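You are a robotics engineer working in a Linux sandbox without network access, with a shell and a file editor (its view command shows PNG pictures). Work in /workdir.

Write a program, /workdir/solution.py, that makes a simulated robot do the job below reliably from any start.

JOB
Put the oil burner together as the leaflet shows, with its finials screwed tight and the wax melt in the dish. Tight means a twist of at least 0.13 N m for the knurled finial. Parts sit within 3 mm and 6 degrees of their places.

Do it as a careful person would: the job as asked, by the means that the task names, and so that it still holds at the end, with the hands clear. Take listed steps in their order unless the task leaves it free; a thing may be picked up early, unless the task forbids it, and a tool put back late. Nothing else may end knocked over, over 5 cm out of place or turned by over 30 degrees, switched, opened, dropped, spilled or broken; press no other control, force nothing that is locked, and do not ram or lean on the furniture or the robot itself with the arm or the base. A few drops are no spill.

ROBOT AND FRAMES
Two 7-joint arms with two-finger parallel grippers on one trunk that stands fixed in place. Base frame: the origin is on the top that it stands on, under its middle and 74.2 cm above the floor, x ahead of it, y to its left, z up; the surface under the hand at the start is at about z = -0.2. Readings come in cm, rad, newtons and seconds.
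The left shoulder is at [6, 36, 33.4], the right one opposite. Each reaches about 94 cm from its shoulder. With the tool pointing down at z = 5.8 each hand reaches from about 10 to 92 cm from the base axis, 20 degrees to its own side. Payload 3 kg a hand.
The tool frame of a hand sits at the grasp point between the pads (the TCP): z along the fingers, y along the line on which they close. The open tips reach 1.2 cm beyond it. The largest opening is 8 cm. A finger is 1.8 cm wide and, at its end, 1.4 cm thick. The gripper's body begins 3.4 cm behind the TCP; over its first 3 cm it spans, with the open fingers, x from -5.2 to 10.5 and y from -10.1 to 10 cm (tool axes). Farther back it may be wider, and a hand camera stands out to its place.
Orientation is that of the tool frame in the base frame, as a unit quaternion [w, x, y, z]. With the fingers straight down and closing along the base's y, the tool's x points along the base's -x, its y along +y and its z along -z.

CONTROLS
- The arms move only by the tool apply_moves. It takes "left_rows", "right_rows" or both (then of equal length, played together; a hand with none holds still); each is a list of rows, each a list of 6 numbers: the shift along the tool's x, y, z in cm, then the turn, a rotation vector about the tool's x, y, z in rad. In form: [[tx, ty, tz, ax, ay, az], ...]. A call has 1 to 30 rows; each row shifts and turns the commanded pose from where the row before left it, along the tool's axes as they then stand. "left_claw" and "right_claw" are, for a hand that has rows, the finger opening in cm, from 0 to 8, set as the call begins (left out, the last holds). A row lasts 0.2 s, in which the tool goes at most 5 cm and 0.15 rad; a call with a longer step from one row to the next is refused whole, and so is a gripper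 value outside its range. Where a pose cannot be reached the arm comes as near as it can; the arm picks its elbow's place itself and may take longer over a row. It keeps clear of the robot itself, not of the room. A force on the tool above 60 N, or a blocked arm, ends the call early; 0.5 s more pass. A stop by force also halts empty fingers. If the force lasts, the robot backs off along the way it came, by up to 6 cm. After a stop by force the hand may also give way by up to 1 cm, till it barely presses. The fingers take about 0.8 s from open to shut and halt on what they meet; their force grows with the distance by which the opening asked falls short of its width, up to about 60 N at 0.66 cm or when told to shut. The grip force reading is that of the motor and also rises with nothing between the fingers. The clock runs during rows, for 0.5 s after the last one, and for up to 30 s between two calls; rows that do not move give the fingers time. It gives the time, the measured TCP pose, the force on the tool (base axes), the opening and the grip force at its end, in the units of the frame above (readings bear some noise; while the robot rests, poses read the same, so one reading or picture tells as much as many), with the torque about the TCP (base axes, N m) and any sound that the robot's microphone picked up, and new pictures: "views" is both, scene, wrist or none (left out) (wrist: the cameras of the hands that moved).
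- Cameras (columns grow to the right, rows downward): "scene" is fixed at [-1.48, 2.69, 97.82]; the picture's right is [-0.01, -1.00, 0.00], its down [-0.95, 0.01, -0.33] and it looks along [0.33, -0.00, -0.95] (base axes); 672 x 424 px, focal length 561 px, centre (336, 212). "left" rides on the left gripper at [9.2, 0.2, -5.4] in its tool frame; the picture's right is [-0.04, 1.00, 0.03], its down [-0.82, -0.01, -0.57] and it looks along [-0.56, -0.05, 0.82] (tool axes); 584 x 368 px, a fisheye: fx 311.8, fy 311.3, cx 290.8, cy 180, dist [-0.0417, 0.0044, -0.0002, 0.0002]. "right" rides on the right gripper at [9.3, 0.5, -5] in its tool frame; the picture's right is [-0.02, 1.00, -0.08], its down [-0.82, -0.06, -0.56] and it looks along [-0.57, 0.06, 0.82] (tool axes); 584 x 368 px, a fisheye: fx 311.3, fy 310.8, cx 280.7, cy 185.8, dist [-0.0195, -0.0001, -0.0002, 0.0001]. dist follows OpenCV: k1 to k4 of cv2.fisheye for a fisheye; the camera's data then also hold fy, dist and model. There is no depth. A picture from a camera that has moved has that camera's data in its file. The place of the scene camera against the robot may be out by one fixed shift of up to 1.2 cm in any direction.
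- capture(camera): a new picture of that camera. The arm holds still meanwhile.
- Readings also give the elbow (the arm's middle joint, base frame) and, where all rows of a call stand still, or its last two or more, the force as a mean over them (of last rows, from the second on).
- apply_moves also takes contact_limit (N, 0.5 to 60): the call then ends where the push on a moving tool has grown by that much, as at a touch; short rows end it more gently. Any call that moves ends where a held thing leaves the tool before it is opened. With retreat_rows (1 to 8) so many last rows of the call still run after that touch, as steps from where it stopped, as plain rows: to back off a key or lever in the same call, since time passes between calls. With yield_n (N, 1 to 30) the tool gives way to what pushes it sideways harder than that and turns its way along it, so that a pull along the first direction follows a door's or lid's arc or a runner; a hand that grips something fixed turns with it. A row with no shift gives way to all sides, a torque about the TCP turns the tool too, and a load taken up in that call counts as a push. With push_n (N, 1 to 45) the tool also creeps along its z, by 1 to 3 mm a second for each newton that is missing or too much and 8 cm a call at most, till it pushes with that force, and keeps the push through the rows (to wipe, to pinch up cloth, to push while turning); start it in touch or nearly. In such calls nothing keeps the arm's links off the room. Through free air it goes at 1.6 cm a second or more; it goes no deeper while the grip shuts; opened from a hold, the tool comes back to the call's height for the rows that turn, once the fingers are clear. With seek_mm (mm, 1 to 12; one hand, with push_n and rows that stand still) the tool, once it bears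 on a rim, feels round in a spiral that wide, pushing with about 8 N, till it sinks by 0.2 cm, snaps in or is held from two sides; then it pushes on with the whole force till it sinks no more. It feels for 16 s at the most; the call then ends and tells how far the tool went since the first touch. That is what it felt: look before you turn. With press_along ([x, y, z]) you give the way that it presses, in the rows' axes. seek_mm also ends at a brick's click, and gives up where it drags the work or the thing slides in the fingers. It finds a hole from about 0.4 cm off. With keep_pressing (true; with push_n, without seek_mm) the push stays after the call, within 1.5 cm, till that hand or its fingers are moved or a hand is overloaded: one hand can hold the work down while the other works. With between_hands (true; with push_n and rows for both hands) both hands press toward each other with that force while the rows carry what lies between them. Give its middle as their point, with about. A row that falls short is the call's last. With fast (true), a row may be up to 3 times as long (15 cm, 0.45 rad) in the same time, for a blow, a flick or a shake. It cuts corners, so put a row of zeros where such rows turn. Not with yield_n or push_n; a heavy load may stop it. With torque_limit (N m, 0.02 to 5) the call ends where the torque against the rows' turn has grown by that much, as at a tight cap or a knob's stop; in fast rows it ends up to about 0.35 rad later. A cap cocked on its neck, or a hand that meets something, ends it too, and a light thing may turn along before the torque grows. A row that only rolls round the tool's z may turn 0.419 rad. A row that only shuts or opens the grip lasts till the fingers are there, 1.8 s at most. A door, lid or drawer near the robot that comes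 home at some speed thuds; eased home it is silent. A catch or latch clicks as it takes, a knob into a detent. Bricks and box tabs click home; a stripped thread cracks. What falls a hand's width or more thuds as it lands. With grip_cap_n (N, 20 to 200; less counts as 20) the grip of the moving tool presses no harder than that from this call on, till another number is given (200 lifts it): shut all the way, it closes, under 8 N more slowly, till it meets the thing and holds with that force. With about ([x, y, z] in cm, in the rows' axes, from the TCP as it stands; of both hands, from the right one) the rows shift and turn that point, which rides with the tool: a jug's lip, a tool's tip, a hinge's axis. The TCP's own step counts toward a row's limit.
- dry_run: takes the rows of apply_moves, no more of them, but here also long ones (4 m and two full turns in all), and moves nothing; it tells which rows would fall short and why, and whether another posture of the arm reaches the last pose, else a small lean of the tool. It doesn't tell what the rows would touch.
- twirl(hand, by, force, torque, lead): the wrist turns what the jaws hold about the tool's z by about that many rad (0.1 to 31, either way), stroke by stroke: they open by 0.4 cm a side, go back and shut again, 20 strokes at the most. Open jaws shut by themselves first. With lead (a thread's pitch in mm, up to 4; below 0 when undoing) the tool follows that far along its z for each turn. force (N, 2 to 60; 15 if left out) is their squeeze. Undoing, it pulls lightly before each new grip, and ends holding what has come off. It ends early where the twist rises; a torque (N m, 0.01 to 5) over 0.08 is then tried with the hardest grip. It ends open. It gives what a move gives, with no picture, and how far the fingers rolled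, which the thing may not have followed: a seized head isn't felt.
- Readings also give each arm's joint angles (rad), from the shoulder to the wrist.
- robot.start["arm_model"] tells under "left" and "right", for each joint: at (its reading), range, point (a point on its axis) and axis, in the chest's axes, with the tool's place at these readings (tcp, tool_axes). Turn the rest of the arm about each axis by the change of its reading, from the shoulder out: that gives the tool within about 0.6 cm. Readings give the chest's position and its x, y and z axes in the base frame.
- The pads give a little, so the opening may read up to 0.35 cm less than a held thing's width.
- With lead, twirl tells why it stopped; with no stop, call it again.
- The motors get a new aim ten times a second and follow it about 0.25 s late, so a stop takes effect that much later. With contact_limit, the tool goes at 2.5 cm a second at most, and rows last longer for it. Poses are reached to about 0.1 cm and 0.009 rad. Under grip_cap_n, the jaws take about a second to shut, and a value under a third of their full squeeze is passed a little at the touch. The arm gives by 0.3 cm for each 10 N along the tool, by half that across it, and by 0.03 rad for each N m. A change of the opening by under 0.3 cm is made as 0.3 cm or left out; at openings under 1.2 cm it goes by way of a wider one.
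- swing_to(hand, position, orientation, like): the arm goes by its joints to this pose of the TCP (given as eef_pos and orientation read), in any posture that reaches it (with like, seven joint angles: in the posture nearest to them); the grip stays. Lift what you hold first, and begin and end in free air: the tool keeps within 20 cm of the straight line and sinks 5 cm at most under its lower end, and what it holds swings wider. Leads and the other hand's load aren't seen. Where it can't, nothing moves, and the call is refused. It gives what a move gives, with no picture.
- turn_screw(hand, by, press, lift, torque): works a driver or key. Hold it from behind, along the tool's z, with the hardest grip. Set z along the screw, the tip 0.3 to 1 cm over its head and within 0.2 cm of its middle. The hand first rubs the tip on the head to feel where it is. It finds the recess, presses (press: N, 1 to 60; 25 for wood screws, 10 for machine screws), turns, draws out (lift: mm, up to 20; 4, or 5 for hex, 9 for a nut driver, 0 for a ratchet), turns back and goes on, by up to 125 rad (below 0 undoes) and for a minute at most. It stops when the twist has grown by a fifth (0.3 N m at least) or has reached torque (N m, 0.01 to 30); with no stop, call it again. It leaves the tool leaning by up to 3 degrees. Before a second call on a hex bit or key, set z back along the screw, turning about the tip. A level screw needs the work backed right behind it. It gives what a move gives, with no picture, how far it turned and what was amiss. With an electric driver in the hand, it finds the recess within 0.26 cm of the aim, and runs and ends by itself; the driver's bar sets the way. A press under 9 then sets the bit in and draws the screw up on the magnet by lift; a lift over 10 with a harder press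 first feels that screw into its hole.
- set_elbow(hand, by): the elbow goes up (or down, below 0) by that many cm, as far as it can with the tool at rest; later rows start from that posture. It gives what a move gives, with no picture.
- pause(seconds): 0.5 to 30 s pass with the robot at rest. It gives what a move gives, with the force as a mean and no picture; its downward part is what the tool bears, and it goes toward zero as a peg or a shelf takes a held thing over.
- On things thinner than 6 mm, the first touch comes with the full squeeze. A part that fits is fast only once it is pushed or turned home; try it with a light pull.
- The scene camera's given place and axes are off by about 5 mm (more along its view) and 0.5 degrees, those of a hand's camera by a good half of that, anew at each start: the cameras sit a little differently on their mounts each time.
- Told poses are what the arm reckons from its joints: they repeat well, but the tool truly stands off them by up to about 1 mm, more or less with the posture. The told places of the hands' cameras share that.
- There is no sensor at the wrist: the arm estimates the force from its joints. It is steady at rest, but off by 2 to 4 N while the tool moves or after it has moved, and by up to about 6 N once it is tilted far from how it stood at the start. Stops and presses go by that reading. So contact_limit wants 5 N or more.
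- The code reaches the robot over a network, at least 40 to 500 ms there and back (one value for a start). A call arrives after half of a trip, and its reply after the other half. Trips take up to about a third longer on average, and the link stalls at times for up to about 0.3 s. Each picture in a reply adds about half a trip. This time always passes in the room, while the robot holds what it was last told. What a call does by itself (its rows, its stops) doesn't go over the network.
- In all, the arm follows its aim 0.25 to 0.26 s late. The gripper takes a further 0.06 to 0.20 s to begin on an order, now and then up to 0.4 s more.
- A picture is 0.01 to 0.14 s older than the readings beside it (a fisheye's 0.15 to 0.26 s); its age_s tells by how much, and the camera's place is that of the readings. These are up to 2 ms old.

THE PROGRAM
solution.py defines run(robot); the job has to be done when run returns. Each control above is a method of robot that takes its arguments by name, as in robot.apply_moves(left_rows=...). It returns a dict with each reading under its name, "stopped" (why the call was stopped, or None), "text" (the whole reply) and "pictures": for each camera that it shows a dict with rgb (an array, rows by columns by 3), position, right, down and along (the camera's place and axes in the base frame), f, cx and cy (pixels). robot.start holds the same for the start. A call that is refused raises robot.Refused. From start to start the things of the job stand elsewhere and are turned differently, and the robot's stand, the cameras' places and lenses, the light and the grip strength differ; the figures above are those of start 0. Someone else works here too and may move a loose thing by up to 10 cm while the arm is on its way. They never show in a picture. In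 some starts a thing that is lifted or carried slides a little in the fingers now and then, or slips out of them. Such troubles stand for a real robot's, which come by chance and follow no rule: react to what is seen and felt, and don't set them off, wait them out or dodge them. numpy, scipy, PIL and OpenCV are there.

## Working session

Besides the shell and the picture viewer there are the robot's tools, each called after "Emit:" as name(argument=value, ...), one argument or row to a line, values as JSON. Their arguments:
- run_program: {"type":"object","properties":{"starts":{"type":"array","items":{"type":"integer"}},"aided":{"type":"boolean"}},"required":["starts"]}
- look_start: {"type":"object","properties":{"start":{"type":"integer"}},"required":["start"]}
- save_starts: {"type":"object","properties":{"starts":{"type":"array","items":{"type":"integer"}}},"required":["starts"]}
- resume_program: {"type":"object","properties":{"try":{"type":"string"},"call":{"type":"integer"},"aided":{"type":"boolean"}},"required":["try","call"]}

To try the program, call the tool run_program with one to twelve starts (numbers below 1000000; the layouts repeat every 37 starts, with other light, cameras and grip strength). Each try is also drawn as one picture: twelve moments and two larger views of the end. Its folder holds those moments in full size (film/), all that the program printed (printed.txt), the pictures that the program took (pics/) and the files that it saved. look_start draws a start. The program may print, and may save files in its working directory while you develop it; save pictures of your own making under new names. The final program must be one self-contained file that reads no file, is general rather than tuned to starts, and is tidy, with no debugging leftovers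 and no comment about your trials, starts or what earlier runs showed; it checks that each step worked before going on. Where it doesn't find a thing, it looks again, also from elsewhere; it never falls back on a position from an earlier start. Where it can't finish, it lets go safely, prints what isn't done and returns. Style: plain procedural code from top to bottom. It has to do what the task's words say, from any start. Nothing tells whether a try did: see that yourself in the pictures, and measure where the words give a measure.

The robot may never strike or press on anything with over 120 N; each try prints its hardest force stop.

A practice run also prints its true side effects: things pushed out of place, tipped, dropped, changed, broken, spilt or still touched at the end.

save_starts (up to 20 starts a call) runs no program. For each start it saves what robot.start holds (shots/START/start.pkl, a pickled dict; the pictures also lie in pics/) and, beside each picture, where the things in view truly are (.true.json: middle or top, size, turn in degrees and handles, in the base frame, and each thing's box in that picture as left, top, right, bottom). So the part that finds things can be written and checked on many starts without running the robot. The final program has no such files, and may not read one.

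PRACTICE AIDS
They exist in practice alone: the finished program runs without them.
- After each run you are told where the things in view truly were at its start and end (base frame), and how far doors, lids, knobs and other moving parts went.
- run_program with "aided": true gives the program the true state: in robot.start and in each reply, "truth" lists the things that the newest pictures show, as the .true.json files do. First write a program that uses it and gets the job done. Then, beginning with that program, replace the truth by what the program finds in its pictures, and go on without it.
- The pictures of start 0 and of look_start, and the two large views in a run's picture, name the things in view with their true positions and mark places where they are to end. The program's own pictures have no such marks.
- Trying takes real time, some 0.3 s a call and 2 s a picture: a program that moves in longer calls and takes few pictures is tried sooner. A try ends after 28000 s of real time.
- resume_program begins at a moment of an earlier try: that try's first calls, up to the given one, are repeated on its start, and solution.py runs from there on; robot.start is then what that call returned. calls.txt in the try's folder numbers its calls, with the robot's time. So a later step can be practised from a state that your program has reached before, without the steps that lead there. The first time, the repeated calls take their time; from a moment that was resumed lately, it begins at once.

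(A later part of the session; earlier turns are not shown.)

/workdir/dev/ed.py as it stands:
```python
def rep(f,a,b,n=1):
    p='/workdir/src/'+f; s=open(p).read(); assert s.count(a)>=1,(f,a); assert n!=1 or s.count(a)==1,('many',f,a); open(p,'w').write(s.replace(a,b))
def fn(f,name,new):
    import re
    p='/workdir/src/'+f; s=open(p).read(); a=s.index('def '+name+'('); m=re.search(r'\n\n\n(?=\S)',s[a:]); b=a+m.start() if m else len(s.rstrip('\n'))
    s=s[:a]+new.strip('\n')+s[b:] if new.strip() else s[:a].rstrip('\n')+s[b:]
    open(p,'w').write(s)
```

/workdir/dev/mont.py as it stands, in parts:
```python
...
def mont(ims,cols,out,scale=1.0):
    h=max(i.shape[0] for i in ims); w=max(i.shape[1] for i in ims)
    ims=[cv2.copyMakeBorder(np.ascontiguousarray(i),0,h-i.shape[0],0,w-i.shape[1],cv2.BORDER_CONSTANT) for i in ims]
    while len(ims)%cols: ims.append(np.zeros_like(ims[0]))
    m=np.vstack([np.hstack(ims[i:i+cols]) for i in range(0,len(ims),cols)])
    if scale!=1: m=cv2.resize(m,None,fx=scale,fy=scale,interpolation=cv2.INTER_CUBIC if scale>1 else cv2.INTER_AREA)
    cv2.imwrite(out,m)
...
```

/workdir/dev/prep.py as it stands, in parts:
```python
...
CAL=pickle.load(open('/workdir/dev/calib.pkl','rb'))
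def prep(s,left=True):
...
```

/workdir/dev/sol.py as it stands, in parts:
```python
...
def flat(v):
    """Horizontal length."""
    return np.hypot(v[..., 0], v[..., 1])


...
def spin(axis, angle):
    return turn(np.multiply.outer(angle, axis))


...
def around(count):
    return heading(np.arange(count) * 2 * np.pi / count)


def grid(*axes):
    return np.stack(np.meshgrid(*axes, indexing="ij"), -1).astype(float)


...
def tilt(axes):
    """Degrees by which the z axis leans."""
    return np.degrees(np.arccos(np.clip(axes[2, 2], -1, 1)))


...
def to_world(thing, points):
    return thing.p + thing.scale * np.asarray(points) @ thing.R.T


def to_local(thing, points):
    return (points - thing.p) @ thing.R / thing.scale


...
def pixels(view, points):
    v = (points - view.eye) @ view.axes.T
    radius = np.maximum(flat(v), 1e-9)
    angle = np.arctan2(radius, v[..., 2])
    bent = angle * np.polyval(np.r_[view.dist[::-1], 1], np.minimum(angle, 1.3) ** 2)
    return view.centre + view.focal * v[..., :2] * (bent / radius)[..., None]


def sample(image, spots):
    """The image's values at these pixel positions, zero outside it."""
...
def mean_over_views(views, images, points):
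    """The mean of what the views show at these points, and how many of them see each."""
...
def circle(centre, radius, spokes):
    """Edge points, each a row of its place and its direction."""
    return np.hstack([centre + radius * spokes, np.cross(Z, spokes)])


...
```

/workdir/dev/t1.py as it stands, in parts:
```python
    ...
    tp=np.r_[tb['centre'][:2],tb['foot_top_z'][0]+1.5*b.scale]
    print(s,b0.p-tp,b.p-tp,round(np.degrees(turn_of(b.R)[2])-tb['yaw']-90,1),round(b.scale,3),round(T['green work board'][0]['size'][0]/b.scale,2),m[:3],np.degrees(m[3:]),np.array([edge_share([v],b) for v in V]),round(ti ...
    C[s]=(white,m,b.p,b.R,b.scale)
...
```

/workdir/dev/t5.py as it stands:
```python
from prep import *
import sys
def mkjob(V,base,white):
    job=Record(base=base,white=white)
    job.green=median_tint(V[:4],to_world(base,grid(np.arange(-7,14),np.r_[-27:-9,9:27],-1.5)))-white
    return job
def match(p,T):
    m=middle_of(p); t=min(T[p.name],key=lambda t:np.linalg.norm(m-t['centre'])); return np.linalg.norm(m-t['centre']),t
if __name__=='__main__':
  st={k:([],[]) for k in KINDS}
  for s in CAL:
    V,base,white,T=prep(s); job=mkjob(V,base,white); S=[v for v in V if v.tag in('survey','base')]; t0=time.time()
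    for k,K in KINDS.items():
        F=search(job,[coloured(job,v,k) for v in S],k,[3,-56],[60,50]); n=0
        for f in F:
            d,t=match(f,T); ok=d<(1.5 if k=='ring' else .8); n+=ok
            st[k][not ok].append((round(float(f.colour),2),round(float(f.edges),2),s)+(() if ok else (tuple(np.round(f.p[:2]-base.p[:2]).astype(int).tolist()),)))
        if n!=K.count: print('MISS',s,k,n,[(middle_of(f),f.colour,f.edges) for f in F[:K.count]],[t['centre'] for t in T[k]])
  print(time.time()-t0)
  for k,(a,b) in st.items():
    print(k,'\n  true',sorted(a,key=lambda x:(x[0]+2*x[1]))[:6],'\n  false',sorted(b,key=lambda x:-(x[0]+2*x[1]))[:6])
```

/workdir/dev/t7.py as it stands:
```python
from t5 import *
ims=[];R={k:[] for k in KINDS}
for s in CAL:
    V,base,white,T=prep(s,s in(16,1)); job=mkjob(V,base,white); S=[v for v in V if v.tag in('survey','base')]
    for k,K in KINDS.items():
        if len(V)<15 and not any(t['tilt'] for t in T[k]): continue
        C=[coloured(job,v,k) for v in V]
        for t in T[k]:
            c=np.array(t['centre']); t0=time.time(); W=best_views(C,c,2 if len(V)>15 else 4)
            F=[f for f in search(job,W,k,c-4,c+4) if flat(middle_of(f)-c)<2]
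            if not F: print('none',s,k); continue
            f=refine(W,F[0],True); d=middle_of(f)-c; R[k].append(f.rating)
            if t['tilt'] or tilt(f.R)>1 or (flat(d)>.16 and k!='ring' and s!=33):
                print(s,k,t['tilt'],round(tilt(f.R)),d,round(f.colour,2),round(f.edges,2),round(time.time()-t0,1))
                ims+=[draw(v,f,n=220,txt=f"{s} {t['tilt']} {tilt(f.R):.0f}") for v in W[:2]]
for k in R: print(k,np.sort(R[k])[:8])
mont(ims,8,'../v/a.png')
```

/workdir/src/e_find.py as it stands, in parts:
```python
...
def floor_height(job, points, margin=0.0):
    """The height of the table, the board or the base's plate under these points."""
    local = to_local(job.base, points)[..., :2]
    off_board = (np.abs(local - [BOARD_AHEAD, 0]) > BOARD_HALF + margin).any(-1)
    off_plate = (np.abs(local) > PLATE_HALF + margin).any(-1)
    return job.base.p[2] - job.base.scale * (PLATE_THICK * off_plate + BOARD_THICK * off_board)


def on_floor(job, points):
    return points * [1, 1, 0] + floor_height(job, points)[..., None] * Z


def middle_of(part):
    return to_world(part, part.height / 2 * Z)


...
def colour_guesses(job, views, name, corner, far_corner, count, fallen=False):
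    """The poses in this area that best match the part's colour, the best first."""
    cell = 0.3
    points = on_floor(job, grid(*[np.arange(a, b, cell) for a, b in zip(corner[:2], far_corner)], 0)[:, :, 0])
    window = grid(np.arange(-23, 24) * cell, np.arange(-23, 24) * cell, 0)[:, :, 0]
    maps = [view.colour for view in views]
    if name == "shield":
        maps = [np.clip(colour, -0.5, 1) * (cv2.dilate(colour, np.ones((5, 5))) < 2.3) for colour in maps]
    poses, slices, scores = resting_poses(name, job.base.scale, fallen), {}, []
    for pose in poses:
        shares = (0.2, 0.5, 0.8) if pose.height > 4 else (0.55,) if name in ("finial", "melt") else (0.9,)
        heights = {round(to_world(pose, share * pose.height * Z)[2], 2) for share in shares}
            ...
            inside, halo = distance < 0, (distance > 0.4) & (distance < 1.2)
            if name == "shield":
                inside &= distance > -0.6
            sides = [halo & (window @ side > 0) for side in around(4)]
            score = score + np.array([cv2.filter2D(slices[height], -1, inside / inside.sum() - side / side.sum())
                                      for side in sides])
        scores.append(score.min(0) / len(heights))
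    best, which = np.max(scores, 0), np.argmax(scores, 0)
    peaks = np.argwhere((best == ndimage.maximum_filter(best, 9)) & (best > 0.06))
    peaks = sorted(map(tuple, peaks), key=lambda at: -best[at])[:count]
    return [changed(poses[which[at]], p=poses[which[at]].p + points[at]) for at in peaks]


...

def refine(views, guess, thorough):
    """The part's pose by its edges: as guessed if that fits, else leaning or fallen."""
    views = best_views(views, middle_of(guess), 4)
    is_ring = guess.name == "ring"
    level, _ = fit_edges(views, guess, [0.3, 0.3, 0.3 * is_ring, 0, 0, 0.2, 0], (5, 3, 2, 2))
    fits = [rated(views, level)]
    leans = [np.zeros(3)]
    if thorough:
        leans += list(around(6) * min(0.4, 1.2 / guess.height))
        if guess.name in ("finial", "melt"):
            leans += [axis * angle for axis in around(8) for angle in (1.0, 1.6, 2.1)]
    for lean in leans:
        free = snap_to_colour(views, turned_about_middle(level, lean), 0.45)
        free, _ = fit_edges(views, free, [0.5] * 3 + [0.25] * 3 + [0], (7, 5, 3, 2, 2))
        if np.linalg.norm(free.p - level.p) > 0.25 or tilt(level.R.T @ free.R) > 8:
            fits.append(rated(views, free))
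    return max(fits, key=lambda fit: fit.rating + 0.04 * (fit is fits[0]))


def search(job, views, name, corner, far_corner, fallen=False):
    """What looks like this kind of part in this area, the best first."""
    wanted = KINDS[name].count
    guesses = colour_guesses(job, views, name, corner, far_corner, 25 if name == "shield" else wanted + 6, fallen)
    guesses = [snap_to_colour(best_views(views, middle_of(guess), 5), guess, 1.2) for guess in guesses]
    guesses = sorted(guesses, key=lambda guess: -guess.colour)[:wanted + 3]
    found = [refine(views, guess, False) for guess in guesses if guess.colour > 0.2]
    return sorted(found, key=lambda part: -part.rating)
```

View /workdir/v/a.png

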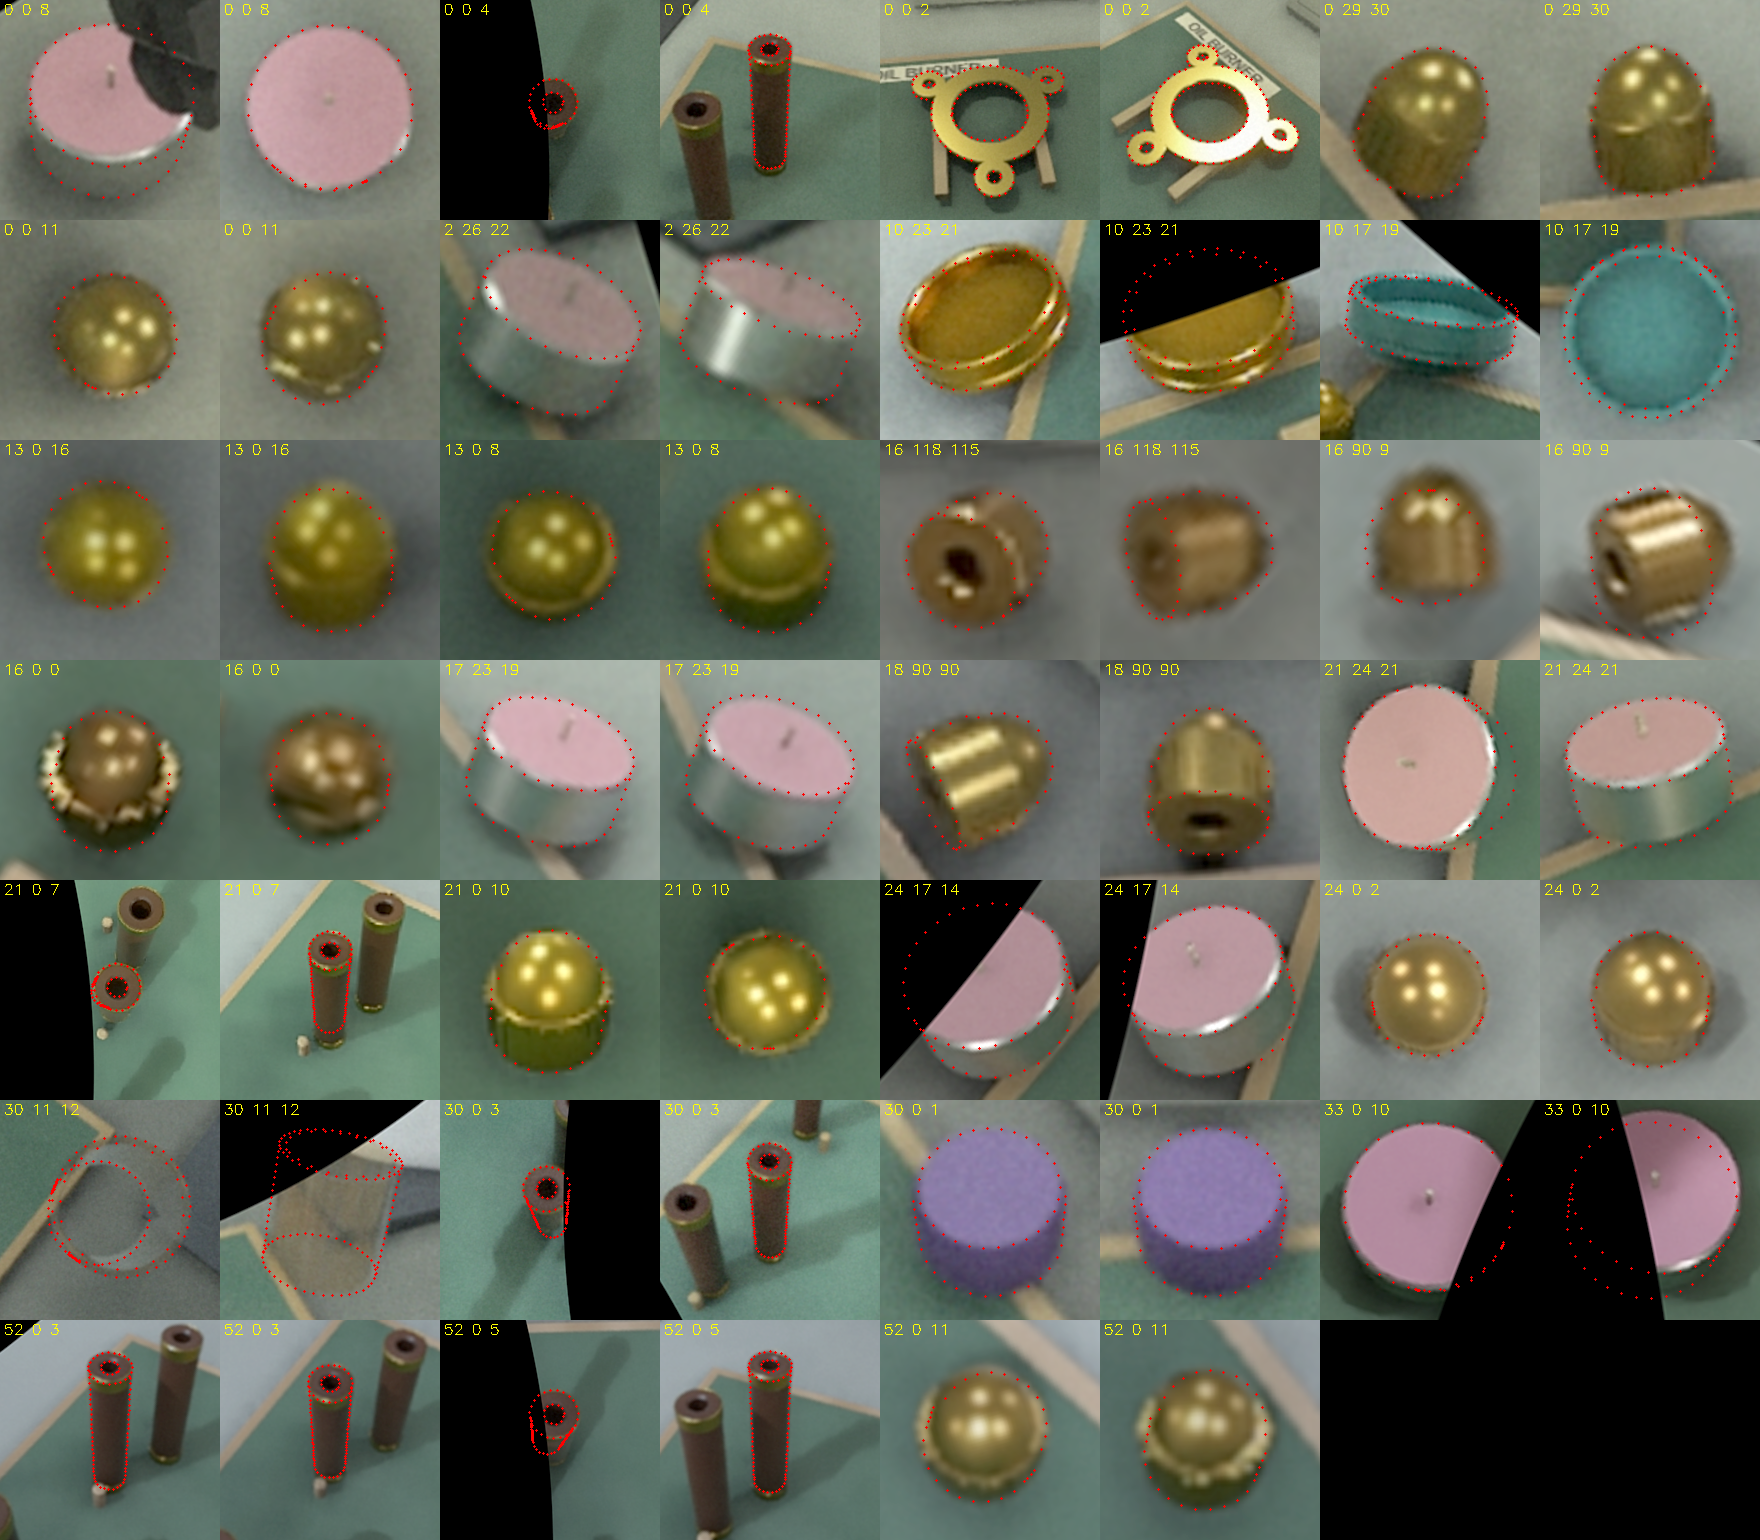

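```bash
cd /workdir/dev && python3 - <<'E'
from ed import *
rep('e_find.py',"[np.arange(a, b, cell) for a, b in zip(corner[:2], far_corner)]","[np.arange(a - 7, b + 7, cell) for a, b in zip(corner[:2], far_corner)]")
rep('e_find.py',"np.argwhere((best == ndimage.maximum_filter(best, 9)) & (best > 0.06))","23 + np.argwhere(((best == ndimage.maximum_filter(best, 9)) & (best > 0.06))[23:-23, 23:-23])")
rep('e_find.py',"def refine(views,","""def may_rest(job, part):
    \"\"\"Whether the part could stay like this: it lies, or there is a step for it to lean on.\"\"\"
    under = middle_of(part) + (part.radius + 0.5) * around(12)
    on_cleats = np.abs(to_local(job.base, under)[:, :2]).max(1).min() < PLATE_HALF + 1.5
    return tilt(part.R) > 70 or part.name == "ring" or on_cleats or np.ptp(floor_height(job, under)) > 0.1


def refine(job, views,""")
rep('e_find.py',"fit.rating + 0.04 * (fit is fits[0]))","fit.rating - (0 if fit is fits[0] else 0.05 if may_rest(job, fit) else 0.22))")
rep('e_find.py',"refine(views, guess, False)","refine(job, views, guess, False)")
E
sed -i 's/refine(W/refine(job,W/' t7.py
cat > ../src/f_room.py <<'E'


# ---------------------------------------------------------------- what is in the way

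def find_leaflet(job, views):
    """The leaflet's face as a pose: the leaning plane behind the board on which the views agree."""
    prints = []
    for view in views:
        grey = np.log(view.tone.mean(2) + 1)
        detail = cv2.GaussianBlur(grey, (0, 0), 2.5) - cv2.GaussianBlur(grey, (0, 0), 8)
        prints.append(np.clip(detail / 0.05, -1, 1) * view.clear)
    face = grid(0, np.arange(-32, 32.1, 0.8), np.arange(1, 18, 0.8))[0]
    width = int(2 * LEAFLET_HALF / 0.8)
    best, leaflet = 0.0, None
    for swivel in np.radians(np.arange(-9, 9.1, 1.5)):
        R = job.base.R @ spin(Z, swivel) @ spin(Y, LEAFLET_LEAN)
        for behind in np.arange(0, 12, 0.3):
            foot = on_floor(job, to_world(job.base, (BOARD_AHEAD + BOARD_HALF[0] + 0.1 + behind) * X))
            seen = np.array([sample(image, pixels(view, foot + face @ R.T)) for view, image in zip(views, prints)])
            agreement = (seen.sum(0) ** 2 - 1.3 * (seen ** 2).sum(0)).sum(1)
            score = ndimage.gaussian_filter1d(np.convolve(agreement, np.ones(width), "same"), 3)
            if score.max() > best:
                best, leaflet = score.max(), Record(p=foot + face[score.argmax(), 0, 1] * R[:, 1], R=R, scale=1.0)
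    return leaflet


def open_ground(job, view):
    """The pixels that show bare table or board: smooth, of their colours, and joined to the board's surround."""
    tint = cv2.GaussianBlur(view.tint, (0, 0), 1.5) - job.white
    greenness = np.clip(tint @ job.green / (job.green @ job.green), 0, 1)
    grey = cv2.GaussianBlur(view.tone.mean(2), (0, 0), 1)
    smooth = np.hypot(*np.gradient(grey)) < 0.13
    plain = ndimage.binary_erosion(smooth & (flat(tint - greenness[..., None] * job.green) < 0.17), iterations=2)
    labels, _ = ndimage.label(plain)
    seeds = on_floor(job, to_world(job.base, grid(np.arange(-16, 18), np.arange(-36, 37), 0).reshape(-1, 3)))
    spots = np.round(pixels(view, seeds))
    columns, rows = spots[sample(view.clear, spots) > 0.5].astype(int).T
    ground = (np.bincount(labels[rows, columns], minlength=labels.max() + 1) > 8)[labels] & plain
    return ndimage.binary_dilation(ground, iterations=4).astype(np.float32)


def find_clutter(job, views):
    """Balls that fill the room over the table wherever no view sees through to bare ground."""
    ground = on_floor(job, grid(np.arange(9, 70, 1.5), np.arange(-66, 62, 1.5), 0))
    cells = ground + np.arange(0, 30, 1.5)[:, None] * Z
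    share, seen = mean_over_views(views, [open_ground(job, view) for view in views], cells)
    solid = np.logical_and.accumulate((share < 0.15) & (seen > 0.5), axis=2)
    solid = ndimage.binary_opening(solid, np.ones((2, 2, 3)))
    local = to_local(job.base, cells)[..., :2] - [BOARD_AHEAD, 0]
    solid &= (np.abs(local) > BOARD_HALF + 3).any(-1)
    solid &= (cells[..., 0] > 18) | (np.abs(cells[..., 1]) > 47)
    if job.leaflet is not None:
        local = to_local(job.leaflet, ground)
        solid &= (np.abs(local[..., 1]) > LEAFLET_HALF + 3) | (local[..., 0] < -8)
    shell = cells[solid & ~ndimage.binary_erosion(solid)]
    return np.c_[shell, np.full(len(shell), 1.3)]
E
cat > t8.py <<'E'
from t5 import *
ims=[]
for s in CAL:
    V,base,white,T=prep(s); job=mkjob(V,base,white); S=[v for v in V if v.tag in('survey','base')]; t0=time.time()
    job.leaflet=L=find_leaflet(job,[v for v in S if v.tag=='survey']); t=T['leaflet'][0]; Rl=spin(Z,np.radians(t['yaw']+90)); B=find_clutter(job,S)
    print(s,(L.p-t['centre'])@Rl,round(np.degrees(np.arctan2(-L.R[0,1],L.R[1,1]))-t['yaw']-90,1),len(B),round(time.time()-t0,1))
    P=grid(np.arange(72,0,-.3),np.arange(68,-68,-.3),-.3)[:,:,0]; im=(mean_over_views(S,[v.tone for v in S],P)[0]**2)[...,::-1].astype(np.uint8).copy()
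    px=lambda p:(int((68-p[1])/.3),int((72-p[0])/.3))
    for b in B[np.argsort(B[:,2])]: cv2.circle(im,px(b),2,cv2.applyColorMap(np.uint8([[max(0,b[2])*8]]),cv2.COLORMAP_JET)[0,0].tolist(),-1)
    for k,ts in T.items():
        t=ts[0]
        if k not in KINDS and 'size' in t and k not in('base','green work board'):
            c=[px(t['centre']+spin(Z,np.radians(t['yaw']))@(np.array(t['size'])*[a,b,0]/2)) for a,b in((1,1),(1,-1),(-1,-1),(-1,1))]
            cv2.polylines(im,[np.array(c)],True,(255,0,255),1); cv2.putText(im,str(round(t['size'][2])),px(t['centre']),0,.4,(255,255,255))
    cv2.putText(im,str(s),(5,230),0,.6,(0,255,255),2); ims.append(im)
mont(ims,4,'../v/a.png')
E
time python3 t8.py
```

```text
0 [ -9.34  -1.34 -13.26] -0.6 4071 0.6
1 [ -9.52  -1.03 -12.89] -0.0 2411 0.5
2 [ -9.32  -0.11 -13.34] -0.4 3783 0.5
4 [ -9.66   0.43 -13.34] -0.9 3124 0.5
8 [ -9.33   0.16 -13.33] 0.6 3962 0.6
10 [ -9.29   0.6  -13.34] -0.5 3472 0.6
13 [ -9.58   0.66 -13.4 ] -0.9 3018 0.6
16 [ -9.74  -1.21 -13.83] -0.1 2964 0.6
17 [ -9.57  -4.48 -13.34] 0.1 2950 0.7
18 [ -9.39   1.9  -13.32] -0.1 3233 0.6
21 [ -9.68  -0.73 -13.32] 1.1 2615 0.6
24 [ -9.62   1.09 -13.3 ] 0.5 2390 0.6
30 [ -9.45   1.75 -13.34] -0.9 2738 0.6
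33 [ -9.36  -0.66 -13.3 ] -0.4 3393 0.6
52 [ -9.5   -0.55 -13.31] 0.3 3131 0.5
56 [ -9.48  -0.77 -13.29] -0.1 2607 0.5
real	1m37.432s
user	1m37.541s
sys	0m0.272s
```

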